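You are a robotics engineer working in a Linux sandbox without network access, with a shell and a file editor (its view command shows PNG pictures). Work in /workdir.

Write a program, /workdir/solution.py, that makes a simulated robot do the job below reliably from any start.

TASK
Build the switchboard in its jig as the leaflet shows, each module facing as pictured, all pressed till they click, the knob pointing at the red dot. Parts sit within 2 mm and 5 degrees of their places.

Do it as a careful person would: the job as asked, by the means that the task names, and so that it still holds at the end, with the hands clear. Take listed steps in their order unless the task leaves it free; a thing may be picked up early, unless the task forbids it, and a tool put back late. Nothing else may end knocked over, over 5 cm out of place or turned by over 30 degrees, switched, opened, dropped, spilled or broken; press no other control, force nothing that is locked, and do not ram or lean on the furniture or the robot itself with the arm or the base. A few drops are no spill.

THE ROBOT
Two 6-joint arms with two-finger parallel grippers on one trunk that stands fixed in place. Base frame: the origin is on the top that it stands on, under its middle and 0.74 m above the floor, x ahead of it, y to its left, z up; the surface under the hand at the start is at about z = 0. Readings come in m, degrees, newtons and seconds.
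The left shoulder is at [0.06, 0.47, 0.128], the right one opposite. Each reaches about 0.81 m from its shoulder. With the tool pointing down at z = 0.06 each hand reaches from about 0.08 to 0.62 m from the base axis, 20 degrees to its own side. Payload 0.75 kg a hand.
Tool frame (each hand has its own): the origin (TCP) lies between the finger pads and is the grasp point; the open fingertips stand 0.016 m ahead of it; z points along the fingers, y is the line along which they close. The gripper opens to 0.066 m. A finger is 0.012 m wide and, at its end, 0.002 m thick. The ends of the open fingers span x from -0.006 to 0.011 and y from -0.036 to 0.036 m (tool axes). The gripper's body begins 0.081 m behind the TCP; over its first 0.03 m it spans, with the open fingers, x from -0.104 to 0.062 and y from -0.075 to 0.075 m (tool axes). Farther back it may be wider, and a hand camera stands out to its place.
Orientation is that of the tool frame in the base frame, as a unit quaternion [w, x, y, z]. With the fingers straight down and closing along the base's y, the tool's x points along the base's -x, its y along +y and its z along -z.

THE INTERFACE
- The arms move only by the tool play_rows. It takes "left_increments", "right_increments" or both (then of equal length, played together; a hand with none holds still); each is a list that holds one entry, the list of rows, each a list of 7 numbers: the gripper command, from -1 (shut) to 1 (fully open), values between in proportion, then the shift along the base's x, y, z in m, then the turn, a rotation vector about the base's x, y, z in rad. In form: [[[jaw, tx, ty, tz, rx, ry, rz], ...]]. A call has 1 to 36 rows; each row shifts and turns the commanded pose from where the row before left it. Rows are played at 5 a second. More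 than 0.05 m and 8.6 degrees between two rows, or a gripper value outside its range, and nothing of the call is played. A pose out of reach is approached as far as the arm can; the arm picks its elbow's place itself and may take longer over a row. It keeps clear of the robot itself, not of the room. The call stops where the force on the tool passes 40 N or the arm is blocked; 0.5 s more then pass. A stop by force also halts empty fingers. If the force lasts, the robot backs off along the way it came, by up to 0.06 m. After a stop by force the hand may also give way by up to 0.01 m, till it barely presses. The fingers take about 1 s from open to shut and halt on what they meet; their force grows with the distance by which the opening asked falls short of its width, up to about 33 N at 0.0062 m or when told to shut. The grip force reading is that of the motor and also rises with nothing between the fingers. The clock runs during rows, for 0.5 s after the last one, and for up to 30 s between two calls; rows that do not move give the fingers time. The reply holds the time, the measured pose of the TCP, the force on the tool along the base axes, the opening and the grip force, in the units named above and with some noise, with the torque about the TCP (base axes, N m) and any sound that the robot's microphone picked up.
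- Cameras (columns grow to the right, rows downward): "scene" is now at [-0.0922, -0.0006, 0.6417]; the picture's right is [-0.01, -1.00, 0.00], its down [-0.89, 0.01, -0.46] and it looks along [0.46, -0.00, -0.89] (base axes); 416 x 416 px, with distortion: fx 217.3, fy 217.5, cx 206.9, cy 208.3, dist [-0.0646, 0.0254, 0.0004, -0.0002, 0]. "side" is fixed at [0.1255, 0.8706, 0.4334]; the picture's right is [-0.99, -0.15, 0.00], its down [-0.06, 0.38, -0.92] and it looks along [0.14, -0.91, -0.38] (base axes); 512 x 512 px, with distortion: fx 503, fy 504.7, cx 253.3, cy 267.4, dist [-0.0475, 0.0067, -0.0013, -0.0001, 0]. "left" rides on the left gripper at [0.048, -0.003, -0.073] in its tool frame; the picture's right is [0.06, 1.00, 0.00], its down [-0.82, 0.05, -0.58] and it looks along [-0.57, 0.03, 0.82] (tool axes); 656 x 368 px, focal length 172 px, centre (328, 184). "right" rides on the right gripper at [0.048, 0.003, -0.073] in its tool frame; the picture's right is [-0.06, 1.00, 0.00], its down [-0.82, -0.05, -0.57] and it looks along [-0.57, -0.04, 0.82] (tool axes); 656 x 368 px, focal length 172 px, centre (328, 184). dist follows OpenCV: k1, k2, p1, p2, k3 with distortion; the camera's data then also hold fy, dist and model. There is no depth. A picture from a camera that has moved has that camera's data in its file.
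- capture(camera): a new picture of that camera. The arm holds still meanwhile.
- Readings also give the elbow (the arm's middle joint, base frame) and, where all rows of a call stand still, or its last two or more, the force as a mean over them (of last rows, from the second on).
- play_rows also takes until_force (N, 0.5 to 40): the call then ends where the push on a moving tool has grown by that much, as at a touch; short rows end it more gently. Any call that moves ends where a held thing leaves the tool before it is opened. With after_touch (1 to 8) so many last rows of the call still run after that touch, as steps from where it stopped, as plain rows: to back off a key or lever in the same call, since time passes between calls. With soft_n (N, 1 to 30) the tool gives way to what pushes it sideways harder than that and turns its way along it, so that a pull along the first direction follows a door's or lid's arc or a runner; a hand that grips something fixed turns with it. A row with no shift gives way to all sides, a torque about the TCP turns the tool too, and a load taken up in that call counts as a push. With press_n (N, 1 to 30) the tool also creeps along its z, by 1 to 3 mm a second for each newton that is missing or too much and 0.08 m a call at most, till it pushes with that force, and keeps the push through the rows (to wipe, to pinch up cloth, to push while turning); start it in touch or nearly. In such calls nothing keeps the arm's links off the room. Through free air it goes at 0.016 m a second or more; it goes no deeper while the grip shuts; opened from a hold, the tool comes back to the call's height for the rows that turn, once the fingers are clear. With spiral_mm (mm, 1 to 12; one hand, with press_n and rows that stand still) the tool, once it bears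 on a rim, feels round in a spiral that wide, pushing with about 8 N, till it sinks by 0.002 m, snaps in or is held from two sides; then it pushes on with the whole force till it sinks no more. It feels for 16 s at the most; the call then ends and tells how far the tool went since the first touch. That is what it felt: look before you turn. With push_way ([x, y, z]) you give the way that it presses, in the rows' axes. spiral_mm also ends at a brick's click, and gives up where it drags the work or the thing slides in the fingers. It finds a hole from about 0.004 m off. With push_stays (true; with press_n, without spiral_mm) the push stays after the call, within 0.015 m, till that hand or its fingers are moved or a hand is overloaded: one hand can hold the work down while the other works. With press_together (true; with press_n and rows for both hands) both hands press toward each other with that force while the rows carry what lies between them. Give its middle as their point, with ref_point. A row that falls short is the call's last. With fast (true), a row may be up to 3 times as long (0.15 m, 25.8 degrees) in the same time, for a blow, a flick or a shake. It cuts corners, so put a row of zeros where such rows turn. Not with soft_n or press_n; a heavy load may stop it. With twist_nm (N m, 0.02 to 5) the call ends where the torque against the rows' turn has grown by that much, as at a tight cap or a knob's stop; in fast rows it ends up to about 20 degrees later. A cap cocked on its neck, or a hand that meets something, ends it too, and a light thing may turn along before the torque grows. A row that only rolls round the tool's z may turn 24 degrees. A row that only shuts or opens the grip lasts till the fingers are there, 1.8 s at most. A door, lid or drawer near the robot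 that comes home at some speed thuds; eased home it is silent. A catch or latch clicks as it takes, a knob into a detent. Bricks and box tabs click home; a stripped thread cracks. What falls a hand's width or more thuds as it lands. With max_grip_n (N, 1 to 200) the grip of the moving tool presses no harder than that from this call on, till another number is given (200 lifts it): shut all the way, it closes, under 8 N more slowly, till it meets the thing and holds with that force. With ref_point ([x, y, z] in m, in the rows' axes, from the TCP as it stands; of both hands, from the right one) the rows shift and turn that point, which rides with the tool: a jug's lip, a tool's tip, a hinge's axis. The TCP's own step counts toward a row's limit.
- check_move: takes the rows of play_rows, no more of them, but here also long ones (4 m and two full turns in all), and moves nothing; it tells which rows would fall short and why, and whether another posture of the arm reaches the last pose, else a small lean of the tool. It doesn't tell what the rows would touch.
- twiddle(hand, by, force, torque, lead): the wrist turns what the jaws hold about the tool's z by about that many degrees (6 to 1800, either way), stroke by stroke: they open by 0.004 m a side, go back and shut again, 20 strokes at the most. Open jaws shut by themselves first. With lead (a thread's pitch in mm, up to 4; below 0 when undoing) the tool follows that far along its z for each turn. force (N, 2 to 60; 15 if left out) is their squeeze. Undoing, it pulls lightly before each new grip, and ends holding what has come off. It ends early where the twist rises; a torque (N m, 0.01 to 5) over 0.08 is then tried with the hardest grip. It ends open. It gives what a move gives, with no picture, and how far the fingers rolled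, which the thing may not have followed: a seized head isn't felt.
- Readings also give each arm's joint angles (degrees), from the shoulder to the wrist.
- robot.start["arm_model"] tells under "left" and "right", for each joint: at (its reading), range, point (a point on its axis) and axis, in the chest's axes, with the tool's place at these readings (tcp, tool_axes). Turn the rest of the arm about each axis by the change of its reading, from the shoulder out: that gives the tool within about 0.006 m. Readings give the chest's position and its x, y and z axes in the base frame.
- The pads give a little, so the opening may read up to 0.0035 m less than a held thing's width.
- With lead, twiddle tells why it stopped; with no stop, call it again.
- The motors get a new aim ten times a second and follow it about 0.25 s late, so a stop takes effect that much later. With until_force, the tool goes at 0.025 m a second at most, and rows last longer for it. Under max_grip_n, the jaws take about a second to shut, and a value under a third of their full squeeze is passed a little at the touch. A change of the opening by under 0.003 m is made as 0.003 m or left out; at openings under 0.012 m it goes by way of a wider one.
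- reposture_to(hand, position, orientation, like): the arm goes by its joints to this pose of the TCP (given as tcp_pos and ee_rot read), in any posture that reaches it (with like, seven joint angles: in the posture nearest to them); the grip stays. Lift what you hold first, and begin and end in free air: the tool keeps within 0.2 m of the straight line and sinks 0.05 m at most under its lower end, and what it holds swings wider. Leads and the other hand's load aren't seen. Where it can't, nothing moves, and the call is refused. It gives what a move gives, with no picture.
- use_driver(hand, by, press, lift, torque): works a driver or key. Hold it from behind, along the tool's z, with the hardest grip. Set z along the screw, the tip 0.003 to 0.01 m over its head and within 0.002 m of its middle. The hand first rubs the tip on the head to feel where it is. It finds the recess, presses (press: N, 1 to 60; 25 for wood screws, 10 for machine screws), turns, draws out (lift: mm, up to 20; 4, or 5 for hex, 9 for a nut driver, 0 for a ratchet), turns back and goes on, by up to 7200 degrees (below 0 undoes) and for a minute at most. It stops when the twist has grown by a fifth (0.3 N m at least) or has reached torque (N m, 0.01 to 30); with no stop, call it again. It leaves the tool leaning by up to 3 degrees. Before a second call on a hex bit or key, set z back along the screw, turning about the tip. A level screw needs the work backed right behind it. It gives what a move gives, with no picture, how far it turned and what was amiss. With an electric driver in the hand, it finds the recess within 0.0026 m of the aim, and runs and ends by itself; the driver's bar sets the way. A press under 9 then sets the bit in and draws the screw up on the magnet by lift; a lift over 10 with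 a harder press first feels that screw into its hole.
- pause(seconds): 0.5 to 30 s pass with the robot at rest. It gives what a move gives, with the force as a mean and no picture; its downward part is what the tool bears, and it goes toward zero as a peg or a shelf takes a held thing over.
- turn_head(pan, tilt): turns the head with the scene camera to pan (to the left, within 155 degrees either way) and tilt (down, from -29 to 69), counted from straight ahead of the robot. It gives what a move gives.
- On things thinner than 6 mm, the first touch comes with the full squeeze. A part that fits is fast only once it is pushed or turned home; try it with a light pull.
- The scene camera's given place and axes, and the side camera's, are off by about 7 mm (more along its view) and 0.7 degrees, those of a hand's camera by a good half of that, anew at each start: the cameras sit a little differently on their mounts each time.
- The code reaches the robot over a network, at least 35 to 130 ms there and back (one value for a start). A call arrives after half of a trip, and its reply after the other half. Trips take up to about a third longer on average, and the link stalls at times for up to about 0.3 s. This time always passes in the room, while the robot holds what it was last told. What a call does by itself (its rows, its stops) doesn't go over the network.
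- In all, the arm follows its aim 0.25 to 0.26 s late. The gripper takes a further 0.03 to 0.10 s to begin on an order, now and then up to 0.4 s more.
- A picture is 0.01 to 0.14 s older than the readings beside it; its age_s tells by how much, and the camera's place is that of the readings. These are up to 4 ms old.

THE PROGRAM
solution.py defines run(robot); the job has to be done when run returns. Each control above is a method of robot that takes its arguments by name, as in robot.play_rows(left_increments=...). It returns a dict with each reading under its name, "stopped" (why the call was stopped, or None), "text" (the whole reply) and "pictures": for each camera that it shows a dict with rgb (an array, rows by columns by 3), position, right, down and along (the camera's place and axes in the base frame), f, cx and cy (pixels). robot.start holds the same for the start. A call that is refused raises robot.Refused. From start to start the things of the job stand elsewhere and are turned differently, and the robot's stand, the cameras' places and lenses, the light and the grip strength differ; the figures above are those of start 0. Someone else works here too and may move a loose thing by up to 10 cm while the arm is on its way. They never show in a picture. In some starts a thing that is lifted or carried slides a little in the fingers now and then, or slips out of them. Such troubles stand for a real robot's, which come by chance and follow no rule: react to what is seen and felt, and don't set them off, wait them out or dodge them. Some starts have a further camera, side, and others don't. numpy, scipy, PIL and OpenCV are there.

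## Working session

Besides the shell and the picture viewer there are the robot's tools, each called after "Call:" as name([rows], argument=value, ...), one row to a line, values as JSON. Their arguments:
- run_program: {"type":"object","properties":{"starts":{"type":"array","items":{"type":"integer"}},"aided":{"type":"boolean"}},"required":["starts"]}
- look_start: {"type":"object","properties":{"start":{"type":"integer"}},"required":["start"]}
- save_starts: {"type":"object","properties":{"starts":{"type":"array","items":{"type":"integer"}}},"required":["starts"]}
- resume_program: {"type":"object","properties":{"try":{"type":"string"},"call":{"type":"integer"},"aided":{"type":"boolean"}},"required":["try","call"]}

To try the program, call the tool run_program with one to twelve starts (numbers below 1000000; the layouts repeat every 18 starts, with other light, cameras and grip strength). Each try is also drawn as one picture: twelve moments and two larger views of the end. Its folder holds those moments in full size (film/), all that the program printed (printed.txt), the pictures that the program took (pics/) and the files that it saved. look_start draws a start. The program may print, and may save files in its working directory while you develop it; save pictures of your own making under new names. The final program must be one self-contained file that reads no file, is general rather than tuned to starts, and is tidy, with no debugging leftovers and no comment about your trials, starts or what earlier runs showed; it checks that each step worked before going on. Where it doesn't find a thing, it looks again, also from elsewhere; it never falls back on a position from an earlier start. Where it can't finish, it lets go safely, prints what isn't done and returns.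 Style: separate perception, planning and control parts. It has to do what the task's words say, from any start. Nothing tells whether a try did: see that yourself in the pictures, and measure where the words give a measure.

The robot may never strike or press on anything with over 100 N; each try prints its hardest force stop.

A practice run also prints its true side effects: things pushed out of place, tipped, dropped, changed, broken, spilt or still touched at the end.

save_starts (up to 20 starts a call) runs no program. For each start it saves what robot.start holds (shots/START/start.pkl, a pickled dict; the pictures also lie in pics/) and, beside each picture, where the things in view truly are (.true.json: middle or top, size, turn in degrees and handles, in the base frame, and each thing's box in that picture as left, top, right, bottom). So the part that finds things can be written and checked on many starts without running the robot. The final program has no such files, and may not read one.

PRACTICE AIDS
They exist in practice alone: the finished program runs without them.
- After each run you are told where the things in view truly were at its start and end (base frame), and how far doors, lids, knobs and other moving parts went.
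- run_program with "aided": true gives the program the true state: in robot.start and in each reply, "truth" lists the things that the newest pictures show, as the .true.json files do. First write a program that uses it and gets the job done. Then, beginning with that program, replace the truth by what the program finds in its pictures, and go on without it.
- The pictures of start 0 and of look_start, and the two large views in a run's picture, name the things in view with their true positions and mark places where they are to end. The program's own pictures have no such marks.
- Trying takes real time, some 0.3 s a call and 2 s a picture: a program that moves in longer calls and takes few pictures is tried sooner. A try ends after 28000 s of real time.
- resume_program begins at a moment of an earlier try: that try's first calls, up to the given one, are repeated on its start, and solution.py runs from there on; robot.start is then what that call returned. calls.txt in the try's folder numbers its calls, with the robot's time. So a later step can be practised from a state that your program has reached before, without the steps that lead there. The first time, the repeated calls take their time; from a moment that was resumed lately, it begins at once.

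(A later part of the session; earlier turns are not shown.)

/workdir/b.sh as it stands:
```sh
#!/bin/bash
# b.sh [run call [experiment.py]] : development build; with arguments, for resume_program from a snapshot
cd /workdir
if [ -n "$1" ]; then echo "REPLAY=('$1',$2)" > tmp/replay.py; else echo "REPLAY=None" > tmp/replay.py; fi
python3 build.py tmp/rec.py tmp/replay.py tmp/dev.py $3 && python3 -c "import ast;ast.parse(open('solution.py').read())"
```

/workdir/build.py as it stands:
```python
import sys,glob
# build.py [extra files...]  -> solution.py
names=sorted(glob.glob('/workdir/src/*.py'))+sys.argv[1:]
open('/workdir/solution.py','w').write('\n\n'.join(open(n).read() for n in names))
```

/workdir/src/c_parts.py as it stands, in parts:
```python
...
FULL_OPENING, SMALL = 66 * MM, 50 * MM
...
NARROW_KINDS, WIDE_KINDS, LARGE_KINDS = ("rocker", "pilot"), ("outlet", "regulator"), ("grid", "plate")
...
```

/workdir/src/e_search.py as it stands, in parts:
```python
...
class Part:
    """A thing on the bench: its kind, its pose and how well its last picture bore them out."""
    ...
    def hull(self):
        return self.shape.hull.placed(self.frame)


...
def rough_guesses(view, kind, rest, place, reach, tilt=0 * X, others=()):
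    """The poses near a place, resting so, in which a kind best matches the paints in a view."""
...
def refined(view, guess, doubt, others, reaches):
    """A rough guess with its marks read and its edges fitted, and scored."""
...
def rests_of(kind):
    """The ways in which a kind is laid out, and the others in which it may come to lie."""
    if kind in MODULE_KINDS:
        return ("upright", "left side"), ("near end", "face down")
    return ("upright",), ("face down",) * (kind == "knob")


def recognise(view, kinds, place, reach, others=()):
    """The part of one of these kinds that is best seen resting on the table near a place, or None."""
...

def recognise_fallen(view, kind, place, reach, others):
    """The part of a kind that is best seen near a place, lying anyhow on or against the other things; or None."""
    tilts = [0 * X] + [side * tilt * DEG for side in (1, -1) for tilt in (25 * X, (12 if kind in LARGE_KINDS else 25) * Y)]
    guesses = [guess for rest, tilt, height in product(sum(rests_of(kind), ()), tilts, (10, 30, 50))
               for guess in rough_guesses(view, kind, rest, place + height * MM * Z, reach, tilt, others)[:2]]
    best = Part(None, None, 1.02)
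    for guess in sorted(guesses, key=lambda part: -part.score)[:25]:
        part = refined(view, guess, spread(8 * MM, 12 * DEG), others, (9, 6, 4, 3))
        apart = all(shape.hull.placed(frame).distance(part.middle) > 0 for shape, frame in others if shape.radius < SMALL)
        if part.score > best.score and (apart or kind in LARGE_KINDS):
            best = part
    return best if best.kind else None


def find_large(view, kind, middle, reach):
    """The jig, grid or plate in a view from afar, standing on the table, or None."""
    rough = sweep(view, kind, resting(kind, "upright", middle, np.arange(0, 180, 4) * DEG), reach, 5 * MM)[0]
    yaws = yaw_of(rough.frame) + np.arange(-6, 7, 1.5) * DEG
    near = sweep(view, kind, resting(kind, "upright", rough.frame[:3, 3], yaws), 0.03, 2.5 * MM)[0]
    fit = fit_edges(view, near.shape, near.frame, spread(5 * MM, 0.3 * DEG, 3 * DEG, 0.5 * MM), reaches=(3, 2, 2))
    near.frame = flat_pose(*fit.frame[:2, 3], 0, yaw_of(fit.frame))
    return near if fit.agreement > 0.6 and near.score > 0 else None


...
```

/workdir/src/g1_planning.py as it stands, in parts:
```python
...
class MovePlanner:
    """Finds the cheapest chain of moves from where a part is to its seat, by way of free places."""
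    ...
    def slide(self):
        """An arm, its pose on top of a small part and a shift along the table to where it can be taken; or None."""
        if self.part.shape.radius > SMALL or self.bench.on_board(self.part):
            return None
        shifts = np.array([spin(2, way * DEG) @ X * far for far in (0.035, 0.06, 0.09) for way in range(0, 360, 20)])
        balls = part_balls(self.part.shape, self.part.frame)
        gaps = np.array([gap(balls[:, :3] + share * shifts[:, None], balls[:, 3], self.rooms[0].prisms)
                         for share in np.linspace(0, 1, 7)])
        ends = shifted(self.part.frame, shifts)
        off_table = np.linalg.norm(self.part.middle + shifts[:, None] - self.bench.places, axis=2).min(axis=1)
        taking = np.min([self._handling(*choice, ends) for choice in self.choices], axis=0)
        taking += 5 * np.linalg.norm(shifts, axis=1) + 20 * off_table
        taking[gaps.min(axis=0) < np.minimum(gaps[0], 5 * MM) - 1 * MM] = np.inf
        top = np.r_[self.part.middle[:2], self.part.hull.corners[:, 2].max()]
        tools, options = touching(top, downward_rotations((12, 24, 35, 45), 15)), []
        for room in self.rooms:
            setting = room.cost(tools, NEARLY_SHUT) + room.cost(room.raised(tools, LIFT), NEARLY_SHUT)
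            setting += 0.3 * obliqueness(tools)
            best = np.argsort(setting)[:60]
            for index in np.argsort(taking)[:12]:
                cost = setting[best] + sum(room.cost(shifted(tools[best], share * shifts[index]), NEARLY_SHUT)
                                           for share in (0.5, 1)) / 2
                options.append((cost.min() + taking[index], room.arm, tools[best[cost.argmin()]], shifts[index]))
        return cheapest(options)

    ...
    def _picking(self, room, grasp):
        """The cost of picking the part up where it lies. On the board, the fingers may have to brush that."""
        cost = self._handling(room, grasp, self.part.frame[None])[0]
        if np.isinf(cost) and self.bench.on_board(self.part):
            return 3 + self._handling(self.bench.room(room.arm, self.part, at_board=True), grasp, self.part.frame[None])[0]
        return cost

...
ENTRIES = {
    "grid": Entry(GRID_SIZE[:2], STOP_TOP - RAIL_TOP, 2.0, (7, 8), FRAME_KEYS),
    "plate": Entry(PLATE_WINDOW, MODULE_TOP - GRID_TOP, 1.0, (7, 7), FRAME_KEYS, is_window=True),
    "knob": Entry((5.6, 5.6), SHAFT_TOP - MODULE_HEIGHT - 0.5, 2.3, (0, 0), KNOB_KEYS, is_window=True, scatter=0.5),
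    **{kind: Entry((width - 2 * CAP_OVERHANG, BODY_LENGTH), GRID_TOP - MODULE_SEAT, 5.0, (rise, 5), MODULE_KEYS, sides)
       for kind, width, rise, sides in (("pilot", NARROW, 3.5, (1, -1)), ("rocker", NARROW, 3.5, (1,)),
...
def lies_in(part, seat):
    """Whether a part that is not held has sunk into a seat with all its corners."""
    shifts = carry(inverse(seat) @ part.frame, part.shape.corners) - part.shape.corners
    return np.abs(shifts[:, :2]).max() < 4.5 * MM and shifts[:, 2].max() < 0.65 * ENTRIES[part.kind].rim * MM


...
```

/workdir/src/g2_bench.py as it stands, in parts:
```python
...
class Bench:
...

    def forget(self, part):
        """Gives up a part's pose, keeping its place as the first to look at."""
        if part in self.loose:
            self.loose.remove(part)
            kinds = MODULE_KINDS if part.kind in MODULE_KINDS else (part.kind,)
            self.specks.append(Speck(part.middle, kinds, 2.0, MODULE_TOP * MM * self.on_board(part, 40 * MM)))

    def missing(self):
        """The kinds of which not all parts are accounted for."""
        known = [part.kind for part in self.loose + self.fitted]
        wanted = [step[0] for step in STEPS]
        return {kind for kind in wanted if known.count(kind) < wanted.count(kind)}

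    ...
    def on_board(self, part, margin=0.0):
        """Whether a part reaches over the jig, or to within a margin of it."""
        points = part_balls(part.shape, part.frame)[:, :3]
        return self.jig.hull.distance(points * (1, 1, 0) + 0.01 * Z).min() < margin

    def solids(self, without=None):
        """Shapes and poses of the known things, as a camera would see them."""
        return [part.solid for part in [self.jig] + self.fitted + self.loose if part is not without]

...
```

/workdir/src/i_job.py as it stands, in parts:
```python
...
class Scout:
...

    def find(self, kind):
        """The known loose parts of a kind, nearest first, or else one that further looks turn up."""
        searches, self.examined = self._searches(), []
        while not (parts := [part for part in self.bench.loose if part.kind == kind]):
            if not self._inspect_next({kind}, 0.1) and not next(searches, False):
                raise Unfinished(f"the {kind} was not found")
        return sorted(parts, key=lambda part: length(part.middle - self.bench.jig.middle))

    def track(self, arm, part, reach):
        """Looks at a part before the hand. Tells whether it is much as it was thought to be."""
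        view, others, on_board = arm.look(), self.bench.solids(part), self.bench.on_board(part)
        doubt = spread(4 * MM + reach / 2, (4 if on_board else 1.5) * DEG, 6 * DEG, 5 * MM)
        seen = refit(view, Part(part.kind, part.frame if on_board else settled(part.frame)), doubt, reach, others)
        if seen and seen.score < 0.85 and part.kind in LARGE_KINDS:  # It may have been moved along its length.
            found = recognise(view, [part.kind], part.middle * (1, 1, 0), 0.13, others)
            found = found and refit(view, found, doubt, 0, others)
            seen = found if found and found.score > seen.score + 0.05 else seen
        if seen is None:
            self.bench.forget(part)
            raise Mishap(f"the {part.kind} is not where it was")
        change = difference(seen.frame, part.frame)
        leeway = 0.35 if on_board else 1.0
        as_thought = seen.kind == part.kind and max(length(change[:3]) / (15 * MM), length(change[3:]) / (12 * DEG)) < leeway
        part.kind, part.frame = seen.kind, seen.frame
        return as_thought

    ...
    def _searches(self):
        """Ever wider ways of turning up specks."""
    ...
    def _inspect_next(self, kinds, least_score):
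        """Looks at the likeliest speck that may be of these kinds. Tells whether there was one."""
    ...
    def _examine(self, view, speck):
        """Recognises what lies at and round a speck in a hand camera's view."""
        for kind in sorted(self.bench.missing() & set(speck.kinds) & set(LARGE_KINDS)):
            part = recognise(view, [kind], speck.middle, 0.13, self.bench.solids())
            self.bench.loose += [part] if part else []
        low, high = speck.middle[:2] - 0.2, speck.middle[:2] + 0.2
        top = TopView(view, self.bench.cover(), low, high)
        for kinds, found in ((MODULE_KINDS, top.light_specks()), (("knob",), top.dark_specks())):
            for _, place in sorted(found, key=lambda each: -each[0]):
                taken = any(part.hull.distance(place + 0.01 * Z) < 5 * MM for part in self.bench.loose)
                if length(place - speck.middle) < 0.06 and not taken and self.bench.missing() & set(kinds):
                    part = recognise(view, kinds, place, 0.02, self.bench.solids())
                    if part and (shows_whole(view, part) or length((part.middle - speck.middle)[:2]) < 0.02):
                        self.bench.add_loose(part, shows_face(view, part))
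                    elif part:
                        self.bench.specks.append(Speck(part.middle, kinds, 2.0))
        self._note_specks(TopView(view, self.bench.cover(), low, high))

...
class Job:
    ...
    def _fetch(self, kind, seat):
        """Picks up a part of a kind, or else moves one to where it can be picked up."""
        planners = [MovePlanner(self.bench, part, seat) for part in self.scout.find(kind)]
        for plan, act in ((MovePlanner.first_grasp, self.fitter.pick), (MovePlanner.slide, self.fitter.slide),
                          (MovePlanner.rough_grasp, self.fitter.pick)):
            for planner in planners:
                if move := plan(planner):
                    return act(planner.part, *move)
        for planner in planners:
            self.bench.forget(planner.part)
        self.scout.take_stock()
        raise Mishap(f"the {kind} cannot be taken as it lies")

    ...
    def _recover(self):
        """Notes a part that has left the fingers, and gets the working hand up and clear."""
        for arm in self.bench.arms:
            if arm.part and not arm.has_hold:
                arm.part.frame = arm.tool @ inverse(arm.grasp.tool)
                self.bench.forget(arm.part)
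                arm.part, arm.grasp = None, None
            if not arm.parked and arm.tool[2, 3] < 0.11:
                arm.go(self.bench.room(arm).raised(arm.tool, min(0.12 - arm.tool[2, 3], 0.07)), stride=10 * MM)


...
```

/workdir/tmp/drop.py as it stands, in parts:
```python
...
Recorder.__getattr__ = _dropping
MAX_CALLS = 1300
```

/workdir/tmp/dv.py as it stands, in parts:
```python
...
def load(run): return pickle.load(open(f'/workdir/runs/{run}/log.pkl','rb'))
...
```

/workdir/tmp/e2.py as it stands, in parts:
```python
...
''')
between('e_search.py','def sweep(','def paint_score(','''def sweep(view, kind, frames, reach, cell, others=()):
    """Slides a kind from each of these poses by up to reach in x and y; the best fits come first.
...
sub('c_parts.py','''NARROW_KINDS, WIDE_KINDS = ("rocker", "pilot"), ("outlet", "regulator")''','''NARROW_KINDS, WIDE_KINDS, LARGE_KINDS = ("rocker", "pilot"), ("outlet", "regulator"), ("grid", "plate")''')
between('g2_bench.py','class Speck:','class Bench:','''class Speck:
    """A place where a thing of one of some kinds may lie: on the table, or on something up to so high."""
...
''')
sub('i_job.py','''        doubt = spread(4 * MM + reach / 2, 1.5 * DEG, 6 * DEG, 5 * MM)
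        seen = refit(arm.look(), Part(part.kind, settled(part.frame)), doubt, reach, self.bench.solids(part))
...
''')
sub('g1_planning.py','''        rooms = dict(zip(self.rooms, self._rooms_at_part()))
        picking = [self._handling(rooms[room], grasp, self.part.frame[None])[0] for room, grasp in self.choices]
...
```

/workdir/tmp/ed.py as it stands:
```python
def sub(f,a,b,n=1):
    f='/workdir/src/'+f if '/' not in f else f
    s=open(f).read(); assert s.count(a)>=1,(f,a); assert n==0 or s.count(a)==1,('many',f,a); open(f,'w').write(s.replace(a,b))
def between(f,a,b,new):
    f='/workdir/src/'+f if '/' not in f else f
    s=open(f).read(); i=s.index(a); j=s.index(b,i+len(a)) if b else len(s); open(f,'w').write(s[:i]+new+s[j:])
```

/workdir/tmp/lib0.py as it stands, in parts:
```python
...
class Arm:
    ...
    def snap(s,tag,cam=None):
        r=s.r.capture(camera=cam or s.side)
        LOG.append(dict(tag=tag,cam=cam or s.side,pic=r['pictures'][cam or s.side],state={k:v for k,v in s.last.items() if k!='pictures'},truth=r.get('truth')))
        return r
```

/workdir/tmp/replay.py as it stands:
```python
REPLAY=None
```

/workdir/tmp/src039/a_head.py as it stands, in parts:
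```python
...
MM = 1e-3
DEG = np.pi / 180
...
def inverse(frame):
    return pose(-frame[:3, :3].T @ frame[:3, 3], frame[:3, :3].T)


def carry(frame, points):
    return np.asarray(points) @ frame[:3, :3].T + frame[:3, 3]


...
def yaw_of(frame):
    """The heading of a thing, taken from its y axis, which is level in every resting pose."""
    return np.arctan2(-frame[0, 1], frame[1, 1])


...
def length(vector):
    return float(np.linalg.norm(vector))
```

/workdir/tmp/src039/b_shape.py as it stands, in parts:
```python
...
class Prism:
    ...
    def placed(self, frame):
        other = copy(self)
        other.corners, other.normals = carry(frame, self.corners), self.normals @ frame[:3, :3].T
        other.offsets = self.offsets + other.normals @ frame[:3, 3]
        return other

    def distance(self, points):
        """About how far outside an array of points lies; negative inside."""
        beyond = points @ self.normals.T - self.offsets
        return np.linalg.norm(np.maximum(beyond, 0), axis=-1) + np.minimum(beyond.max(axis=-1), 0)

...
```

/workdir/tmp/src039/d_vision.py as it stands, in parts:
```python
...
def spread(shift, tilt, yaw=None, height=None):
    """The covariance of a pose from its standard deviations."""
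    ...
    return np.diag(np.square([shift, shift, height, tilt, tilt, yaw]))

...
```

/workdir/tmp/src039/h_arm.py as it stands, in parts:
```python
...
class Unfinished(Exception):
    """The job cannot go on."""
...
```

```bash
cd /workdir && cat tmp/dev.py && cat tmp/ed.py && cat src/h_arm.py
```

```text
import traceback, os
REPLAY = globals().get('REPLAY')
_dbg = {'R': None, 'f': None, 'clock': 0}
def mmdeg(d): return np.r_[d[:3]*1000, np.degrees(d[3:])].round(1)
def dbg(*a):
    R = _dbg['R']; n = sum(e[0] != 'note' for e in R.log) - 1
    c = [e[2]["clock"] for e in R.log[-12:] if isinstance(e[2], dict) and "clock" in e[2]]
    print(f'#{n} {c[-1] if c else 0:.0f}s', *a, file=_dbg['f'], flush=True)
def _wrap(owner, name, before=None, after=None):
    old = owner[name] if isinstance(owner, dict) else getattr(owner, name)
    static = not isinstance(owner, dict) and isinstance(owner.__dict__[name], staticmethod)
    def new(*a, **k):
        if before: before(*a, **k)
        r = old(*a, **k)
        if after: after(r, *a, **k)
        return r
    if isinstance(owner, dict): owner[name] = new
    else: setattr(owner, name, staticmethod(new) if static else new)
def _fr(f): return f'({f[0,3]:.3f},{f[1,3]:.3f},{f[2,3]:.3f}) {rest_of(f)} y{np.degrees(yaw_of(f)):.0f}'
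def _shot(view, tag, things): _dbg['R'].note('fit', view.frame, tag, things)
def _after_refit(r, view, part, *a, **k):
    dbg('   refit', part.kind, '->', None if r is None else f'{r.kind} {r.score:.2f} {mmdeg(difference(r.frame, part.frame))}')
    _shot(view, 'refit' if r else 'FAIL', [((r or part).kind, (r or part).frame)])
def _after_rec(r, view, kinds, place, *a, **k):
    dbg('   recognise', place[:2].round(3), '->', None if r is None else f'{r.kind} {r.score:.2f} {_fr(r.frame)}')
    _shot(view, 'rec', [(r.kind, r.frame)] if r else [])
_wrap(globals(), 'refit', after=_after_refit)
def _after_held(r, view, part, tool, *a, **k):
    pinch = tool @ PINCH
    dbg('   held', part.kind, '->', None if r is None else f'{r.score:.2f} slip {mmdeg(difference(inverse(pinch) @ r.frame @ inverse(part.frame) @ pinch, np.eye(4)))}')
    _shot(view, 'refit' if r else 'FAIL', [((r or part).kind, (r or part).frame)])
_wrap(globals(), 'refit_held', after=_after_held)
_wrap(globals(), 'recognise', after=_after_rec)
_wrap(globals(), 'find_mount', after=lambda r, *a: dbg('mount', round(r[1], 2), mmdeg(difference(r[0], a[1]))))
_wrap(globals(), 'find_jig_closely', after=lambda r, v, g, **k: (dbg('  jig', round(r.agreement, 2), mmdeg(difference(r.frame, g))), _shot(v, 'jig', [('jig', r.frame)])))
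_wrap(Scout, 'find_jig', after=lambda r, s: dbg('jig', _fr(s.bench.jig.frame), [(p.kind, _fr(p.frame)) for p in s.bench.loose]))
_wrap(Scout, '_take_in', after=lambda r, s, v: dbg('specks', [(k.kinds[0][:2], *k.middle[:2].round(2).tolist(), round(k.score, 2)) for k in s.bench.specks if k.score > .1]))
_wrap(Scout, '_examine', before=lambda s, v, k: dbg('examine', k.kinds[0], k.middle[:2].round(3), round(k.score, 2)))
_wrap(Scout, 'sight', after=lambda r, s, arm, board, *a: dbg('   sight board', mmdeg(difference(r, board)), *(('part in board', mmdeg(difference(inverse(r) @ arm.part.frame, np.eye(4)))) if arm.part else ())))
_wrap(Scout, 'sight_laid', after=lambda r, s, arm, part, board: dbg('   laid in board', mmdeg(difference(inverse(s.bench.jig.frame) @ part.frame, np.eye(4)))))
_wrap(Fitter, 'secure', after=lambda r, s, part, seat: dbg('SECURED', part.kind))
def _after_nudge(r, arm, target): dbg('      step nudge err', mmdeg(difference(inverse(_dbg['board']) @ arm.tool @ PINCH, inverse(_dbg['board']) @ target @ PINCH)), arm.force)
_wrap(Arm, 'nudge', after=_after_nudge)
_wrap(Fitter, 'pick', before=lambda s, part, arm, g: dbg('PICK', arm.side, part.kind, _fr(part.frame), f'lean {np.degrees(np.arccos(min(1, -(part.frame @ g.tool)[2, 2]))):.0f} w{g.width * 1000:.0f}', 'ROUGH' * g.rough))
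_wrap(Fitter, 'slide', before=lambda s, part, arm, t, sh: dbg('SLIDE', arm.side, part.kind, _fr(part.frame), sh, t[:3, 2]))
_wrap(Fitter, 'put_down', before=lambda s, arm, f: dbg('PUT', arm.side, arm.part.kind, _fr(f)))
_wrap(Fitter, 'seat', before=lambda s, arm, f: dbg('SEAT', arm.side, arm.part.kind))
_wrap(Fitter, '_press', before=lambda s, kind, seat: dbg(' PRESS', kind, 'owed', s.bench.clicks_owed()))
_wrap(Fitter, '_push', after=lambda r, arm, home, *a: dbg('  pushed', mmdeg(difference(arm.tool, home)), arm.force, 'clicks', arm.clicks, 'pops', arm.pops))
_wrap(Fitter, '_let_go', before=lambda arm, o: arm.grasp and dbg('  let go', _fr(arm.tool @ inverse(arm.grasp.tool)), arm.force))
_wrap(Arm, 'set_jaw', after=lambda r, arm, o, **k: dbg(f'  jaw {o * 1000:.0f} -> {arm.opening * 1000:.1f}'))
_wrap(Job, '_recover', before=lambda s: dbg('!!! MISHAP', traceback.format_exc().strip().splitlines()[-1], [l.split()[-1] for l in traceback.format_exc().splitlines() if l.startswith('  File') and not l.endswith('new')]))
_plain_run = run
def run(robot):
    np.set_printoptions(suppress=True, linewidth=200, precision=3)
    R = _dbg['R'] = Recorder(robot, *(REPLAY or ())); _dbg['f'] = open(globals().get('DBG', 'dbg.txt'), 'w')
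    try: _plain_run(R)
    except BaseException: dbg(traceback.format_exc()); raise
    finally:
        dbg('END', f'cpu {time.process_time():.0f}s')
        if 'DBG' not in globals(): R.save()
def _after_follow(r, arm, path, **k):
    if _dbg.get('entering') and arm.part:
        b = _dbg['board']; p = inverse(b) @ arm.tool @ inverse(arm.grasp.tool); t = inverse(b) @ np.array(path)[-1] @ inverse(arm.grasp.tool)
        dbg('      step', len(path), 'to z', round(t[2, 3] * 1000, 1), 'err', mmdeg(difference(p, t))[:5], arm.force)
_wrap(Arm, 'follow', after=_after_follow)
_wrap(Fitter, '_enter', before=lambda s, arm, ib, b: _dbg.update(entering=True, board=b), after=lambda *a: _dbg.update(entering=False))
_wrap(Scout, 'sight', after=lambda r, *a: _dbg.update(board=r))
_wrap(Job, '_recover', before=lambda s: _dbg.update(entering=False))

# ---- snapshots of the job's state before each move
import io, sys, types
_mod = sys.modules['sol'] = types.ModuleType('sol')
for _n, _c in list(globals().items()):
    if isinstance(_c, type) and _n in 'Job Bench Arm Driver Scout Fitter Chain ArmModel Part Speck Prism Shape Grasp'.split():
        _c.__module__ = 'sol'; setattr(_mod, _n, _c)
class _P(pickle.Pickler):
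    def persistent_id(s, o): return 'robot' if isinstance(o, Recorder) else None
class _U(pickle.Unpickler):
    def persistent_load(s, i): return _dbg['R']
_snaps = {}
def _snap(job, *a):
    f = io.BytesIO(); _P(f).dump(job); _snaps[sum(e[0] != 'note' for e in _dbg['R'].log) - 1] = f.getvalue()
def load_snap(name, call): return _U(io.BytesIO(pickle.load(open(f'/workdir/runs/{name}/snap.pkl', 'rb'))[call])).load()
_wrap(Job, '_move', before=_snap)
_replay_run = run
def run(robot):
    global _plain_run, REPLAY
    if REPLAY and 'DBG' not in globals():
        name, call = REPLAY; REPLAY = None
        def _plain_run(R):
            R.log = [e for e in pickle.load(open(f'/workdir/runs/{name}/log.pkl', 'rb')) if e[0] != 'note'][:call + 1]
            job = load_snap(name, call)
            if 'experiment' in globals(): return experiment(job)
            try:
                for kind, x, z in STEPS[len(job.bench.fitted):]:
                    job._persist(job._fit, kind, job.bench.jig.frame @ pose((x * MM, 0, z * MM)))
            except Unfinished as reason: print('Not done', reason)
            job.stand_back()
    try: _replay_run(robot)
    finally: pickle.dump(_snaps, open(f'/workdir/runs/{REPLAY[0]}/snap.pkl' if REPLAY else 'snap.pkl', 'wb'))
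_wrap(Arm, 'bear', after=lambda r, arm, home, f: arm.part is None and dbg('      bear', f[-1], mmdeg(difference(arm.tool, home)), 'tilt', np.degrees(arm.tool[2, :2]).round(1), arm.force, getattr(arm, "torque", 0), arm.clicks))

def _after_fallen(r, view, kind, place, *a, **k):
    dbg('   fallen', kind, place[:2].round(3), '->', None if r is None else f'{r.kind} {r.score:.2f} {_fr(r.frame)} tilt {np.degrees(np.arccos(min(1, RESTS[rest_of(r.frame)][2] @ r.frame[2, :3]))):.0f}')
    _shot(view, 'fallen', [(r.kind, r.frame)] if r else [])
_wrap(globals(), 'recognise_fallen', after=_after_fallen)
def sub(f,a,b,n=1):
    f='/workdir/src/'+f if '/' not in f else f
    s=open(f).read(); assert s.count(a)>=1,(f,a); assert n==0 or s.count(a)==1,('many',f,a); open(f,'w').write(s.replace(a,b))
def between(f,a,b,new):
    f='/workdir/src/'+f if '/' not in f else f
    s=open(f).read(); i=s.index(a); j=s.index(b,i+len(a)) if b else len(s); open(f,'w').write(s[:i]+new+s[j:])
# ======================================================================================
# Control: moving an arm whose joints are soft and have friction
# ======================================================================================

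MOST_ROWS, LONGEST_ROW, WIDEST_ROW = 36, 48 * MM, 8.4 * DEG


class Mishap(Exception):
    """Something went otherwise than planned; the step can be tried again."""


class Shortfall(Mishap):
    """An arm came only near to the pose that it was sent to."""


class Unfinished(Exception):
    """The job cannot go on."""


class Arm:
    """Aims each motor beyond its goal by the joint's sag and play, and corrects by the readings."""

    SAG = np.array([0, -1.75, -0.62, -0.35, -0.25, 0]) * DEG
    PLAY = np.array([0.13, 0.62, 0.30, 0.15, 0.17, 0.15]) * DEG
    PLAY_UNDER_LOAD = np.array([0, 0.68, 0, 0, 0, 0]) * DEG
    GIVE_PER_TORQUE = np.array([0.25, 0.25, 0.2, 0.5, 0.45, 2.5]) * DEG

    def __init__(self, robot, side):
        self.robot, self.side = robot, side
        self.chain = Chain(robot.start, side)
        self.model = ArmModel(self.chain)
        self.jaw, self.parked = FULL_OPENING, False
        self.clicks, self.pops = 0, 0
        self.part, self.grasp, self.barred = None, None, []
        self._read(robot.start)
        drawn = robot.start["arm_model"][side]
        axes = Rotation.from_matrix(np.transpose(drawn["tool_axes"])).as_matrix()
        self.stated_mount = inverse(pose(robot.start[side + "_tcp_pos"], axes)) @ View(robot.start["pictures"][side]).frame
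        self.mount = self.stated_mount
        self._settle(np.zeros(6))

    @property
    def tool(self):
        """The true pose of the tool."""
        return self.model.tool(self.joints)

    @property
    def has_hold(self):
        """Whether the fingers are still kept apart by the part that they took."""
        return self.part is not None and self.opening > self.grasp.width - 7 * MM

    def prisms(self):
        """The arm as it stands, for the other arm to avoid."""
        upper, fore, _ = self.chain.links(self.joints)
        elbow = self.chain.shoulder + upper
        return [beam(self.chain.shoulder, elbow, 75), beam(elbow, elbow + fore, 75),
                box((-104, 66), span(160), (-240, FINGER_TIP), "finger", frame=self.tool)]

    def _read(self, reply):
        w, x, y, z = reply[self.side + "_ee_rot"]
        self.joints = self.chain.solve(pose(reply[self.side + "_tcp_pos"], Rotation.from_quat([x, y, z, w]).as_matrix()))
        self.opening, self.clock = reply[self.side + "_grip_width"], reply["clock"]
        self.force = np.array(reply.get(self.side + "_mean force", reply[self.side + "_force"]))
        self.torque = np.array(reply[self.side + "_wrist_torque"])

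    def _play(self, joints):
        return self.PLAY + self.PLAY_UNDER_LOAD * np.abs(self.chain.loads(joints))

    def _lead(self, joints, slack):
        """How far the motors must aim beyond the joints, with the slack (-1 to 1) taken up."""
        return self.SAG * self.chain.loads(joints) + slack * self._play(joints)

    def _settle(self, slack):
        """Takes the motors' aim to be the one that holds the arm where it is read to stand."""
        self.slack, self.aim = slack, self.joints + self._lead(self.joints, slack)

    def _feel_slack(self):
        self.slack = np.clip((self.aim - self.joints - self._lead(self.joints, 0)) / self._play(self.joints), -1, 1)

    def _send(self, aims, rest):
        """Plays the rows that take the motors through these aims, then so many rows of rest."""
        frames = [self.chain.forward(self.aim)]
        for frame in self.chain.forward(np.reshape(aims, (-1, 6))):
            frames.extend(straight_path(frames[-1], frame, LONGEST_ROW, WIDEST_ROW))
        frames = np.array(frames + frames[-1:] * rest)
        jaw = 2 * self.jaw / FULL_OPENING - 1
        rows = [[jaw, *step] for step in difference(frames[1:], frames[:-1]).tolist()]
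        for first in range(0, len(rows), MOST_ROWS):
            try:
                reply = self.robot.play_rows(**{self.side + "_increments": [rows[first:first + MOST_ROWS]]})
            except self.robot.Refused as refusal:
                raise Mishap(f"the {self.side} arm's move was refused") from refusal
            self._read(reply)
            heard = str(reply.get("heard"))
            self.clicks += max(heard.count("snap"), heard.count("click"))
            self.pops += heard.count("pop")
            if reply["stopped"] or (len(aims) and "out of reach" in reply["text"]):
                self._settle(np.zeros(6))
                if reply["stopped"]:
                    raise Mishap(f"the {self.side} arm was stopped")
                raise Shortfall(f"the {self.side} arm fell short")
        self.aim = self.chain.solve(frames[-1])

    def follow_joints(self, path, rest=0, free=True):
        """Takes the joints along a path, a row for each entry. A goal in free air that is not reached is barred."""
        aims, previous, slack = [], self.joints, self.slack
        for joints in path:
            step = joints - previous
            slack = slack + np.minimum(np.abs(step) / (0.4 * self.PLAY), 1) * (np.sign(step) - slack)
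            aims.append(joints + self._lead(joints, slack))
            previous = joints
        try:
            self._send(aims, rest)
        except Mishap:
            if free and (self.part is None or self.has_hold):
                self.barred.append(path[-1])
            raise
        if free:
            self._settle(slack)
        else:
            self._feel_slack()

    def follow(self, path, rest=0, free=True):
        """Takes the tool through some poses, slowly enough that no joint is set swinging."""
        corners, rows = np.vstack([self.joints, self.model.joints(np.array(path))]), []
        for start, end in zip(corners, corners[1:]):
            rows.extend(np.linspace(start, end, int(np.abs(end - start).max() / (6.1 * DEG)) + 2)[1:])
        self.follow_joints(rows, rest, free)

    def go(self, target, stride, rest=0, free=True):
        self.follow(straight_path(self.tool, target, stride), rest=rest, free=free)

    def nudge(self, target):
        """Takes the fingertips a short way by shoulder and wrist, since the other joints' play leads them astray."""
        moving, matched = [1, 3, 4, 5], [0, 1, 2, 5]
        wanted = difference(target @ PINCH, self.tool @ PINCH)[matched]
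        joints = self.joints.copy()
        joints[moving] += np.linalg.solve(self.chain.tip_slopes(joints)[moving][:, matched].T, wanted)
        self.follow_joints([joints], free=False)

    def bear(self, target, forces):
        """Aims beyond a pose, joint by joint, so that the fingertips bear down with these forces in turn."""
        joints = self.model.joints(target)
        levers = -self.chain.tip_slopes(joints)[:, 2]
        self.follow_joints(joints + np.outer(forces, levers * self.GIVE_PER_TORQUE), free=False)

    def set_jaw(self, opening):
        """Opens or shuts the fingers, again if a stop halts them."""
        self.jaw = float(np.clip(opening, 0, FULL_OPENING))
        for _ in range(3):
            with suppress(Mishap):
                self._send([], rest=1)
                return self._feel_slack()
        raise Mishap(f"the {self.side} fingers are blocked")

    def capture(self):
        return self.robot.capture(camera=self.side)["pictures"][self.side]

    def view(self, picture):
        view = View(picture, self.tool @ self.mount)
        hide_fingers(view, self.tool, self.opening)
        return view

    def look(self):
        return self.view(self.capture())
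```

```bash
cd /workdir/tmp && cat > e1.py <<'EOF'
from ed import *
between('i_job.py','    def find(self, kind):','    def track(self','''    def find(self, kind):
        """The loose parts of a kind, nearest first. While one is missing, it is searched for."""
        searches, self.examined = self._searches(), []
        while kind in self.bench.missing() and (self._inspect_next({kind}, 0.1) or next(searches, False)):
            pass
        parts = [part for part in self.bench.loose if part.kind == kind]
        if not parts:
            raise Unfinished(f"the {kind} was not found")
        return sorted(parts, key=lambda part: length(part.middle - self.bench.jig.middle))

''')
sub('i_job.py','''            part = recognise(view, [kind], speck.middle, 0.13, self.bench.solids())
            self.bench.loose += [part] if part else []
''','''            part = recognise(view, [kind], speck.middle, 0.13, self.bench.solids())
            if part and not self.bench.on_board(part, -5 * MM):
                self.bench.loose.append(part)
''')
sub('i_job.py','''        """Picks up a part of a kind, or else moves one to where it can be picked up."""
        planners = [MovePlanner(self.bench, part, seat) for part in self.scout.find(kind)]
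''','''        """Picks up a part of a kind, first of all one on the board, or else moves one to where it can be picked up."""
        parts = self.scout.find(kind)
        planners = [MovePlanner(self.bench, part, seat) for part in list(filter(self.bench.on_board, parts)) or parts]
''')
sub('i_job.py','''                self.bench.forget(arm.part)
''','''                self.bench.forget(arm.part, stray=40 * MM)
''')
sub('g2_bench.py','''    def forget(self, part):
        """Gives up a part's pose, keeping its place as the first to look at."""''','''    def forget(self, part, stray=0.0):
        """Gives up the pose of a part that may have strayed so far, keeping its place as the first to look at."""''')
sub('g2_bench.py','self.on_board(part, 40 * MM)','self.on_board(part, stray)')
sub('g1_planning.py','''        if self.part.shape.radius > SMALL or self.bench.on_board(self.part):
            return None
''','''        within_reach = any(np.isfinite(self._picking(*choice)) for choice in self.choices)
        if within_reach or self.part.shape.radius > SMALL or self.bench.on_board(self.part):
            return None
''')
between('e_search.py','def recognise_fallen(','def find_large','''def could_rest(part, others):
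    """Whether a part is about in touch with the table or other things, and has sunk into none."""
    points, gaps = carry(part.frame, part.shape.points), []
    for shape, frame in others:
        if shape.radius < SMALL and part.shape.radius < SMALL and shape.hull.placed(frame).distance(part.middle) < -4 * MM:
            return False
        gaps += [prism.placed(frame).distance(points).min() for prism in shape.prisms]
    return abs(min(points[:, 2].min(), *gaps)) < 10 * MM


def recognise_fallen(view, kind, place, reach, others):
    """The part of a kind that is best seen near a place, lying anyhow on or against the other things; or None."""
    tilts = [0 * X] + [side * tilt * DEG for side in (1, -1) for tilt in (25 * X, (12 if kind in LARGE_KINDS else 25) * Y)]
    guesses = [guess for rest, tilt, height in product(sum(rests_of(kind), ()), tilts, (10, 30, 50))
               for guess in rough_guesses(view, kind, rest, place + height * MM * Z, reach, tilt, others)[:2]]
    best = Part(None, None, 1.1)
    for guess in sorted(guesses, key=lambda part: -part.score)[:25]:
        part = refined(view, guess, spread(8 * MM, 12 * DEG), others, (9, 6, 4, 3))
        if part.score > best.score and could_rest(part, others):
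            best = part
    return best if best.kind else None


''')
sub('g1_planning.py','''    """Whether a part that is not held has sunk into a seat with all its corners."""
    shifts = carry(inverse(seat) @ part.frame, part.shape.corners) - part.shape.corners
    return np.abs(shifts[:, :2]).max() < 4.5 * MM and shifts[:, 2].max() < 0.65 * ENTRIES[part.kind].rim * MM
''','''    """Whether a part that is not held has sunk into a seat with all its corners, and is not turned in it."""
    offset = inverse(seat) @ part.frame
    shifts = carry(offset, part.shape.corners) - part.shape.corners
    return (np.abs(shifts[:, :2]).max() < 4.5 * MM and shifts[:, 2].max() < 0.65 * ENTRIES[part.kind].rim * MM
            and abs(yaw_of(offset)) < 6 * DEG)
''')
EOF
python3 e1.py; cd ..; grep -h "fallen\|DROPPED" runs/041_*/dbg.txt | head -100; grep -h -A1 "refit knob" runs/039_*/dbg.txt | grep laid | head -20
```

```text
#107 194s DROPPED pilot call [-1, 0.7726161828095436] row 2 tcp [0.3351, 0.1048, 0.1669] seat [0.331 0.099 0.022] 0.0
#109 195s    fallen pilot [0.334 0.105] -> pilot 1.52 (0.331,0.097,0.023) upright y90 tilt 5
#168 288s DROPPED rocker call [-1, 0.6860749432741918] row 1 tcp [0.3331, 0.0632, 0.1394] seat [0.331 0.076 0.022] 0.0
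#62 112s DROPPED grid call [-1, 0.6232315156889019] row 7 tcp [0.24, 0.1094, 0.1365] seat [0.289 0.027 0.03 ] 0.0
#115 193s    fallen pilot [0.283 0.154] -> None
#198 336s DROPPED rocker call [-1, 0.7403333456180705] row 1 tcp [0.2904, 0.0688, 0.1348] seat [0.289 0.084 0.022] 0.0
#117 206s DROPPED pilot call [-1, 0.6919833825212363] row 19 tcp [0.3229, 0.0426, 0.1807] seat [0.302 0.063 0.022] 0.0
#119 207s    fallen pilot [0.335 0.056] -> pilot 1.25 (0.448,0.104,0.007) left side y-122 tilt 2
#276 443s DROPPED rocker call [-1, 0.3412271277535185] row 0 tcp [0.2885, -0.0252, 0.1558] seat [ 0.302 -0.006  0.022] 0.0
#278 445s    fallen rocker [ 0.3   -0.009] -> rocker 1.36 (0.284,-0.015,0.040) upright y-87 tilt 3
#344 538s DROPPED outlet call [-1, 0.5956166335349122] row 0 tcp [0.286, -0.0998, 0.1191] seat [ 0.302 -0.086  0.022] 0.0
#346 540s    fallen outlet [ 0.298 -0.091] -> outlet 1.25 (0.298,-0.085,0.032) upright y-89 tilt 22
#156 268s DROPPED rocker call [-1, 0.8326641408581403] row 8 tcp [0.3508, -0.0326, 0.177] seat [ 0.346 -0.014  0.022] 0.0
#74 129s DROPPED grid call [-1, 0.5306867071504778] row 3 tcp [0.2229, -0.0702, 0.1317] seat [ 0.168 -0.017  0.03 ] 0.0
#314 476s DROPPED rocker call [-1, 0.8071164982916885] row 2 tcp [0.1617, -0.053, 0.1651] seat [ 0.168 -0.051  0.022] 0.0
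#84 140s DROPPED grid call [-1, 0.43269724322987463] row 0 tcp [0.3423, -0.0743, 0.0956] seat [ 0.352 -0.083  0.03 ] 0.0
#87 143s    fallen grid [ 0.354 -0.086] -> grid 1.25 (0.349,-0.083,0.033) upright y-89 tilt 5
#135 225s DROPPED pilot call [-1, 0.5714550570896663] row 6 tcp [0.4334, -0.0502, 0.1708] seat [ 0.351 -0.002  0.022] 0.0
#137 226s    fallen pilot [ 0.447 -0.048] -> None
#166 281s    fallen pilot [ 0.351 -0.023] -> rocker 1.16 (0.468,-0.189,0.025) right side y-139 tilt 26
#168 286s    fallen pilot [ 0.352 -0.143] -> rocker 1.15 (0.472,-0.194,0.020) right side y-141 tilt 28
#170 292s    fallen outlet [ 0.244 -0.223] -> regulator 1.05 (0.202,-0.079,-0.002) right side y25 tilt 8
#170 292s    fallen pilot [ 0.244 -0.223] -> pilot 1.08 (0.311,-0.118,0.042) near end y28 tilt 44
#170 292s    fallen regulator [ 0.244 -0.223] -> outlet 1.36 (0.332,-0.118,0.087) face down y3 tilt 27
#170 292s    fallen rocker [ 0.244 -0.223] -> None
#176 318s    fallen pilot [ 0.328 -0.116] -> pilot 1.23 (0.473,-0.195,0.021) right side y-141 tilt 31
#176 318s    fallen rocker [ 0.328 -0.116] -> None
#292 506s DROPPED rocker call [-1, 0.55987927569691] row 1 tcp [0.3395, -0.0361, 0.1391] seat [ 0.351 -0.025  0.022] 0.0
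#294 509s    fallen rocker [ 0.348 -0.03 ] -> rocker 1.32 (0.347,-0.037,0.044) upright y-87 tilt 40
#369 622s DROPPED rocker call [-1, 0.601407559969895] row 6 tcp [0.3023, -0.0993, 0.2312] seat [ 0.352 -0.048  0.022] 0.0
#371 624s    fallen rocker [ 0.315 -0.101] -> rocker 1.13 (0.164,-0.152,0.023) far end y6 tilt 0
#477 791s    fallen rocker [ 0.351 -0.023] -> None
#479 795s    fallen rocker [ 0.352 -0.143] -> None
#481 798s    fallen outlet [ 0.327 -0.116] -> None
#481 798s    fallen regulator [ 0.327 -0.116] -> None
#481 798s    fallen rocker [ 0.327 -0.116] -> None
#530 892s DROPPED rocker call [-1, 0.5855480812989947] row 6 tcp [0.2921, -0.1186, 0.1606] seat [ 0.352 -0.071  0.022] 0.0
#532 894s    fallen outlet [ 0.305 -0.123] -> outlet 1.14 (0.224,-0.220,-0.001) far end y141 tilt 13
#532 894s    fallen regulator [ 0.305 -0.123] -> None
#532 894s    fallen rocker [ 0.305 -0.123] -> None
#561 948s    fallen rocker [ 0.351 -0.023] -> None
#563 952s    fallen rocker [ 0.352 -0.143] -> None
#565 956s    fallen outlet [ 0.239 -0.223] -> outlet 1.10 (0.315,-0.130,0.044) left side y2 tilt 44
#565 956s    fallen regulator [ 0.239 -0.223] -> None
#702 1178s DROPPED plate call [-1, 0.11891870670791448] row 0 tcp [0.3129, -0.0919, 0.1367] seat [ 0.352 -0.083  0.04 ] 0.0
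#706 1187s    fallen plate [ 0.355 -0.043] -> plate 1.30 (0.353,-0.065,0.011) upright y89 tilt 5
#717 1218s    fallen plate [ 0.373 -0.075] -> plate 1.12 (0.358,-0.086,0.051) upright y95 tilt 13
#144 245s DROPPED pilot call [-1, 0.08176051530649044] row 0 tcp [0.24, 0.1133, 0.1181] seat [0.232 0.094 0.022] 0.0
#146 247s    fallen pilot [0.227 0.102] -> pilot 1.20 (0.213,0.094,0.049) right side y108 tilt 2
#224 383s DROPPED rocker call [-1, 0.08846243821926937] row 0 tcp [0.2444, 0.0711, 0.1288] seat [0.232 0.071 0.022] 0.0
#133 227s DROPPED pilot call [-1, 0.49603692158750806] row 1 tcp [0.3392, 0.1614, 0.1355] seat [0.354 0.156 0.022] 0.0
#135 229s    fallen pilot [0.351 0.163] -> None
#147 251s    fallen pilot [0.354 0.135] -> pilot 1.17 (0.349,0.140,0.051) left side y-98 tilt 1
#272 462s DROPPED rocker call [-1, 0.3384159395975017] row 0 tcp [0.3383, 0.0976, 0.1266] seat [0.354 0.11  0.022] 0.0
#796 1233s    fallen rocker [ 0.286 -0.121] -> None
#813 1264s    fallen rocker [0.354 0.106] -> rocker 1.34 (0.362,0.104,0.041) upright y-111 tilt 9
#897 1402s DROPPED rocker call [-1, 0.40176247608727367] row 0 tcp [0.3399, 0.0757, 0.1384] seat [0.354 0.087 0.022] 0.0
#899 1404s    fallen rocker [0.355 0.084] -> rocker 1.15 (0.356,0.078,0.041) upright y-98 tilt 23
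#938 1471s DROPPED regulator call [-1, 0.00828750323244275] row 0 tcp [0.3342, 0.0391, 0.1095] seat [0.354 0.052 0.022] 0.0
#940 1473s    fallen regulator [0.353 0.047] -> regulator 1.37 (0.358,0.053,0.032) upright y-90 tilt 23
#1067 1686s DROPPED knob call [-1, 0.7215358653477927] row 0 tcp [0.3433, 0.0562, 0.1251] seat [0.354 0.052 0.052] 0.0
#1069 1687s    fallen knob [0.353 0.054] -> None
#1120 1786s    fallen knob [0.354 0.135] -> None
#1122 1794s    fallen knob [0.354 0.015] -> None
```

```bash
cd /workdir && grep -h -B1 "laid in board" runs/03[4-9]_*/dbg.txt runs/041_*/dbg.txt | grep -v "^--" | paste - - | awk '{ $1="";$2=""; print }' | grep -v "refit grid\|refit plate" | cut -c1-200 | head -40; ./b.sh 039_start142 45 && python3 -c "
import pickle; print(sorted(pickle.load(open('runs/039_start142/snap.pkl','rb')).keys()))"; sed -n 1,60p runs/039_start142/dbg.txt | grep -v "jig\|mount" | cut -c1-160 | tail -30
```

```text
[45, 48, 56, 65, 73, 75, 77, 85, 99, 108, 118, 126, 135, 144, 159, 168, 177, 186, 203, 212, 222, 231, 247, 259, 267, 277, 285, 295, 303, 328, 336, 351, 359, 375, 384, 398, 409, 418, 438]
#43 80s    recognise [ 0.102 -0.149] -> pilot 1.32 (0.126,-0.141,0.011) left side y-168
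#45 83s examine rocker [ 0.048 -0.311] 0.82
#45 83s    recognise [ 0.052 -0.295] -> rocker 1.42 (0.052,-0.296,-0.000) upright y104
#45 83s PICK left grid (0.096,0.174,0.000) upright y104 lean 15 w26 
#48 93s    refit grid -> grid 0.68 [ -1.5  11.9  -1.8  -0.3  -0.2 178.7]
#48 93s PICK left grid (0.094,0.186,-0.002) upright y-77 lean 15 w26 
#50 97s    refit grid -> grid 0.63 [-1.8  7.5 -0.3  0.1 -0.1 -0.1]
#52 101s    refit grid -> grid 0.58 [ 0.8  0.8  0.1  0.3 -0.3  0.2]
#54 105s   jaw 0 -> 2.2
#55 106s   jaw 44 -> 43.3
#55 106s !!! MISHAP <run_path>.Mishap: the fingers missed the grid ['_persist', '_fit', '_move', '_fetch', 'pick']
#56 109s PICK left grid (0.093,0.194,-0.002) upright y-77 lean 15 w26 
#58 110s    refit grid -> grid 0.62 [-3.1 10.4 -0.1  0.1 -0.1 -0. ]
#60 114s    refit grid -> grid 0.60 [ 0.3  0.5 -0.   0.3 -0.2 -0.1]
#63 119s   jaw 0 -> 2.2
#64 120s   jaw 44 -> 44.4
#64 120s !!! MISHAP <run_path>.Mishap: the fingers missed the grid ['_persist', '_fit', '_move', '_fetch', 'pick']
#65 122s PICK left grid (0.091,0.205,-0.002) upright y-77 lean 15 w26 
#67 124s    refit grid -> grid 0.64 [-4.7 13.6 -0.   0.2 -0.1  0.3]
#69 128s    refit grid -> grid 0.61 [ 0.9  0.7 -0.2  0.2 -0.2  0. ]
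#71 132s   jaw 0 -> 2.2
#72 134s   jaw 44 -> 42.7
#72 134s !!! MISHAP <run_path>.Mishap: the fingers missed the grid ['_persist', '_fit', '_move', '_fetch', 'pick']
#73 136s PICK left grid (0.087,0.219,-0.002) upright y-77 lean 15 w26 
#75 137s    refit grid -> grid 0.68 [-8.  26.9  0.3  0.2 -0.3 -0.5]
#75 137s PICK left grid (0.079,0.246,-0.002) upright y-77 lean 15 w26 
#77 141s    refit grid -> grid 0.99 [-4.9 22.5 -0.9  0.2 -0.2 -0.1]
#77 141s PICK left grid (0.074,0.269,-0.003) upright y-77 lean 15 w26 
#79 144s    refit grid -> grid 0.99 [ 0.5 -0.2  0.1  0.2 -0.2  0. ]
#81 146s    refit grid -> grid 0.94 [ 0.1  1.   0.1  0.3 -0.1  0.1]
```

Call:
resume_program(try="039_start142", call=45)

```text
start 142: the program ran to its end; ended at 660 s after 372 calls; force stops 0; side effects: none; picture: runs/042_start142/film.png
truly, at the start (base frame, m): module grid middle [0.101, 0.167, 0.005], turned -76.0 degrees; pilot light middle [0.114, -0.153, 0.011], turned 12.0 degrees; rocker switch middle [0.142, -0.078, 0.011], turned 17.0 degrees; rocker switch middle [0.056, -0.304, 0.017], turned 104.0 degrees; rocker switch middle [0.214, -0.159, 0.011], turned -133.0 degrees; fan regulator middle [0.255, -0.292, 0.019], turned 90.0 degrees; outlet module middle [0.37, -0.166, 0.015], turned -122.0 degrees; regulator knob middle [0.371, -0.024, 0.007], turned -162.0 degrees; face plate middle [0.265, 0.312, 0.005], turned -96.0 degrees; switchboard leaflet middle [0.522, 0.153, 0.133], turned -86.0 degrees
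truly, at the end (base frame, m): module grid middle [0.238, 0.021, 0.035], turned -90.0 degrees; pilot light middle [0.238, 0.101, 0.038], turned -90.0 degrees; rocker switch middle [0.238, 0.032, 0.039], turned -90.0 degrees; rocker switch middle [0.238, 0.055, 0.039], turned -90.0 degrees; rocker switch middle [0.238, 0.078, 0.039], turned -90.0 degrees; fan regulator middle [0.238, -0.002, 0.041], turned -90.0 degrees; outlet module middle [0.238, -0.048, 0.037], turned -90.0 degrees; regulator knob middle [0.238, -0.002, 0.059], turned -90.0 degrees; face plate middle [0.238, 0.021, 0.045], turned -90.0 degrees; switchboard leaflet middle [0.522, 0.153, 0.133], turned -86.0 degrees
```

```bash
cd /workdir && head -14 runs/042_start142/dbg.txt | cut -c1-160; ./b.sh "" "" tmp/drop.py; sed -i 's/^MAX_CALLS = 1300/MAX_CALLS = 900/' tmp/drop.py; ./b.sh "" "" tmp/drop.py
```

```text
#45 83s PICK left grid (0.096,0.174,0.000) upright y104 lean 15 w26 
#48 93s    refit grid -> grid 0.68 [ -1.8  13.4  -1.9  -0.3  -0.5 178.8]
#48 93s    recognise [0.096 0.174] -> grid 1.25 (0.084,0.232,-0.002) upright y-77
#48 93s    refit grid -> grid 0.99 [-0.  0. -0.  0.  0. -0.]
#48 93s PICK left grid (0.084,0.232,-0.002) upright y-77 lean 15 w26 
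#50 97s    refit grid -> grid 0.99 [-1.   6.  -0.9  0.2 -0.  -0.1]
#52 99s    refit grid -> grid 0.95 [ 0.8  0.9  0.3  0.3 -0.2  0.1]
#54 102s   jaw 0 -> 25.3
#56 104s    held grid -> 0.95 slip [-0.2 -0.1 -0.2 -0.3  0.1 -0.3]
#56 104s SEAT left grid
#58 107s    held grid -> 0.94 slip [-0.1  0.  -0.1  0.   0.1 -0. ]
#58 107s    sight board [-0.4  0.   1.   0.1 -0.5 -0.2] part in board [ 1.3  1.3 81.1 -0.4  0.   1. ]
#59 108s       step 2 to z 68.3 err [ 0.2  2.3  4.8 -0.  -0.5] [ 3.1 -7.1 -0.6]
#60 109s       step 4 to z 58.3 err [-1.1 -0.4 -1.5  0.1  0.2] [ 1.4 -2.   2.5]
```

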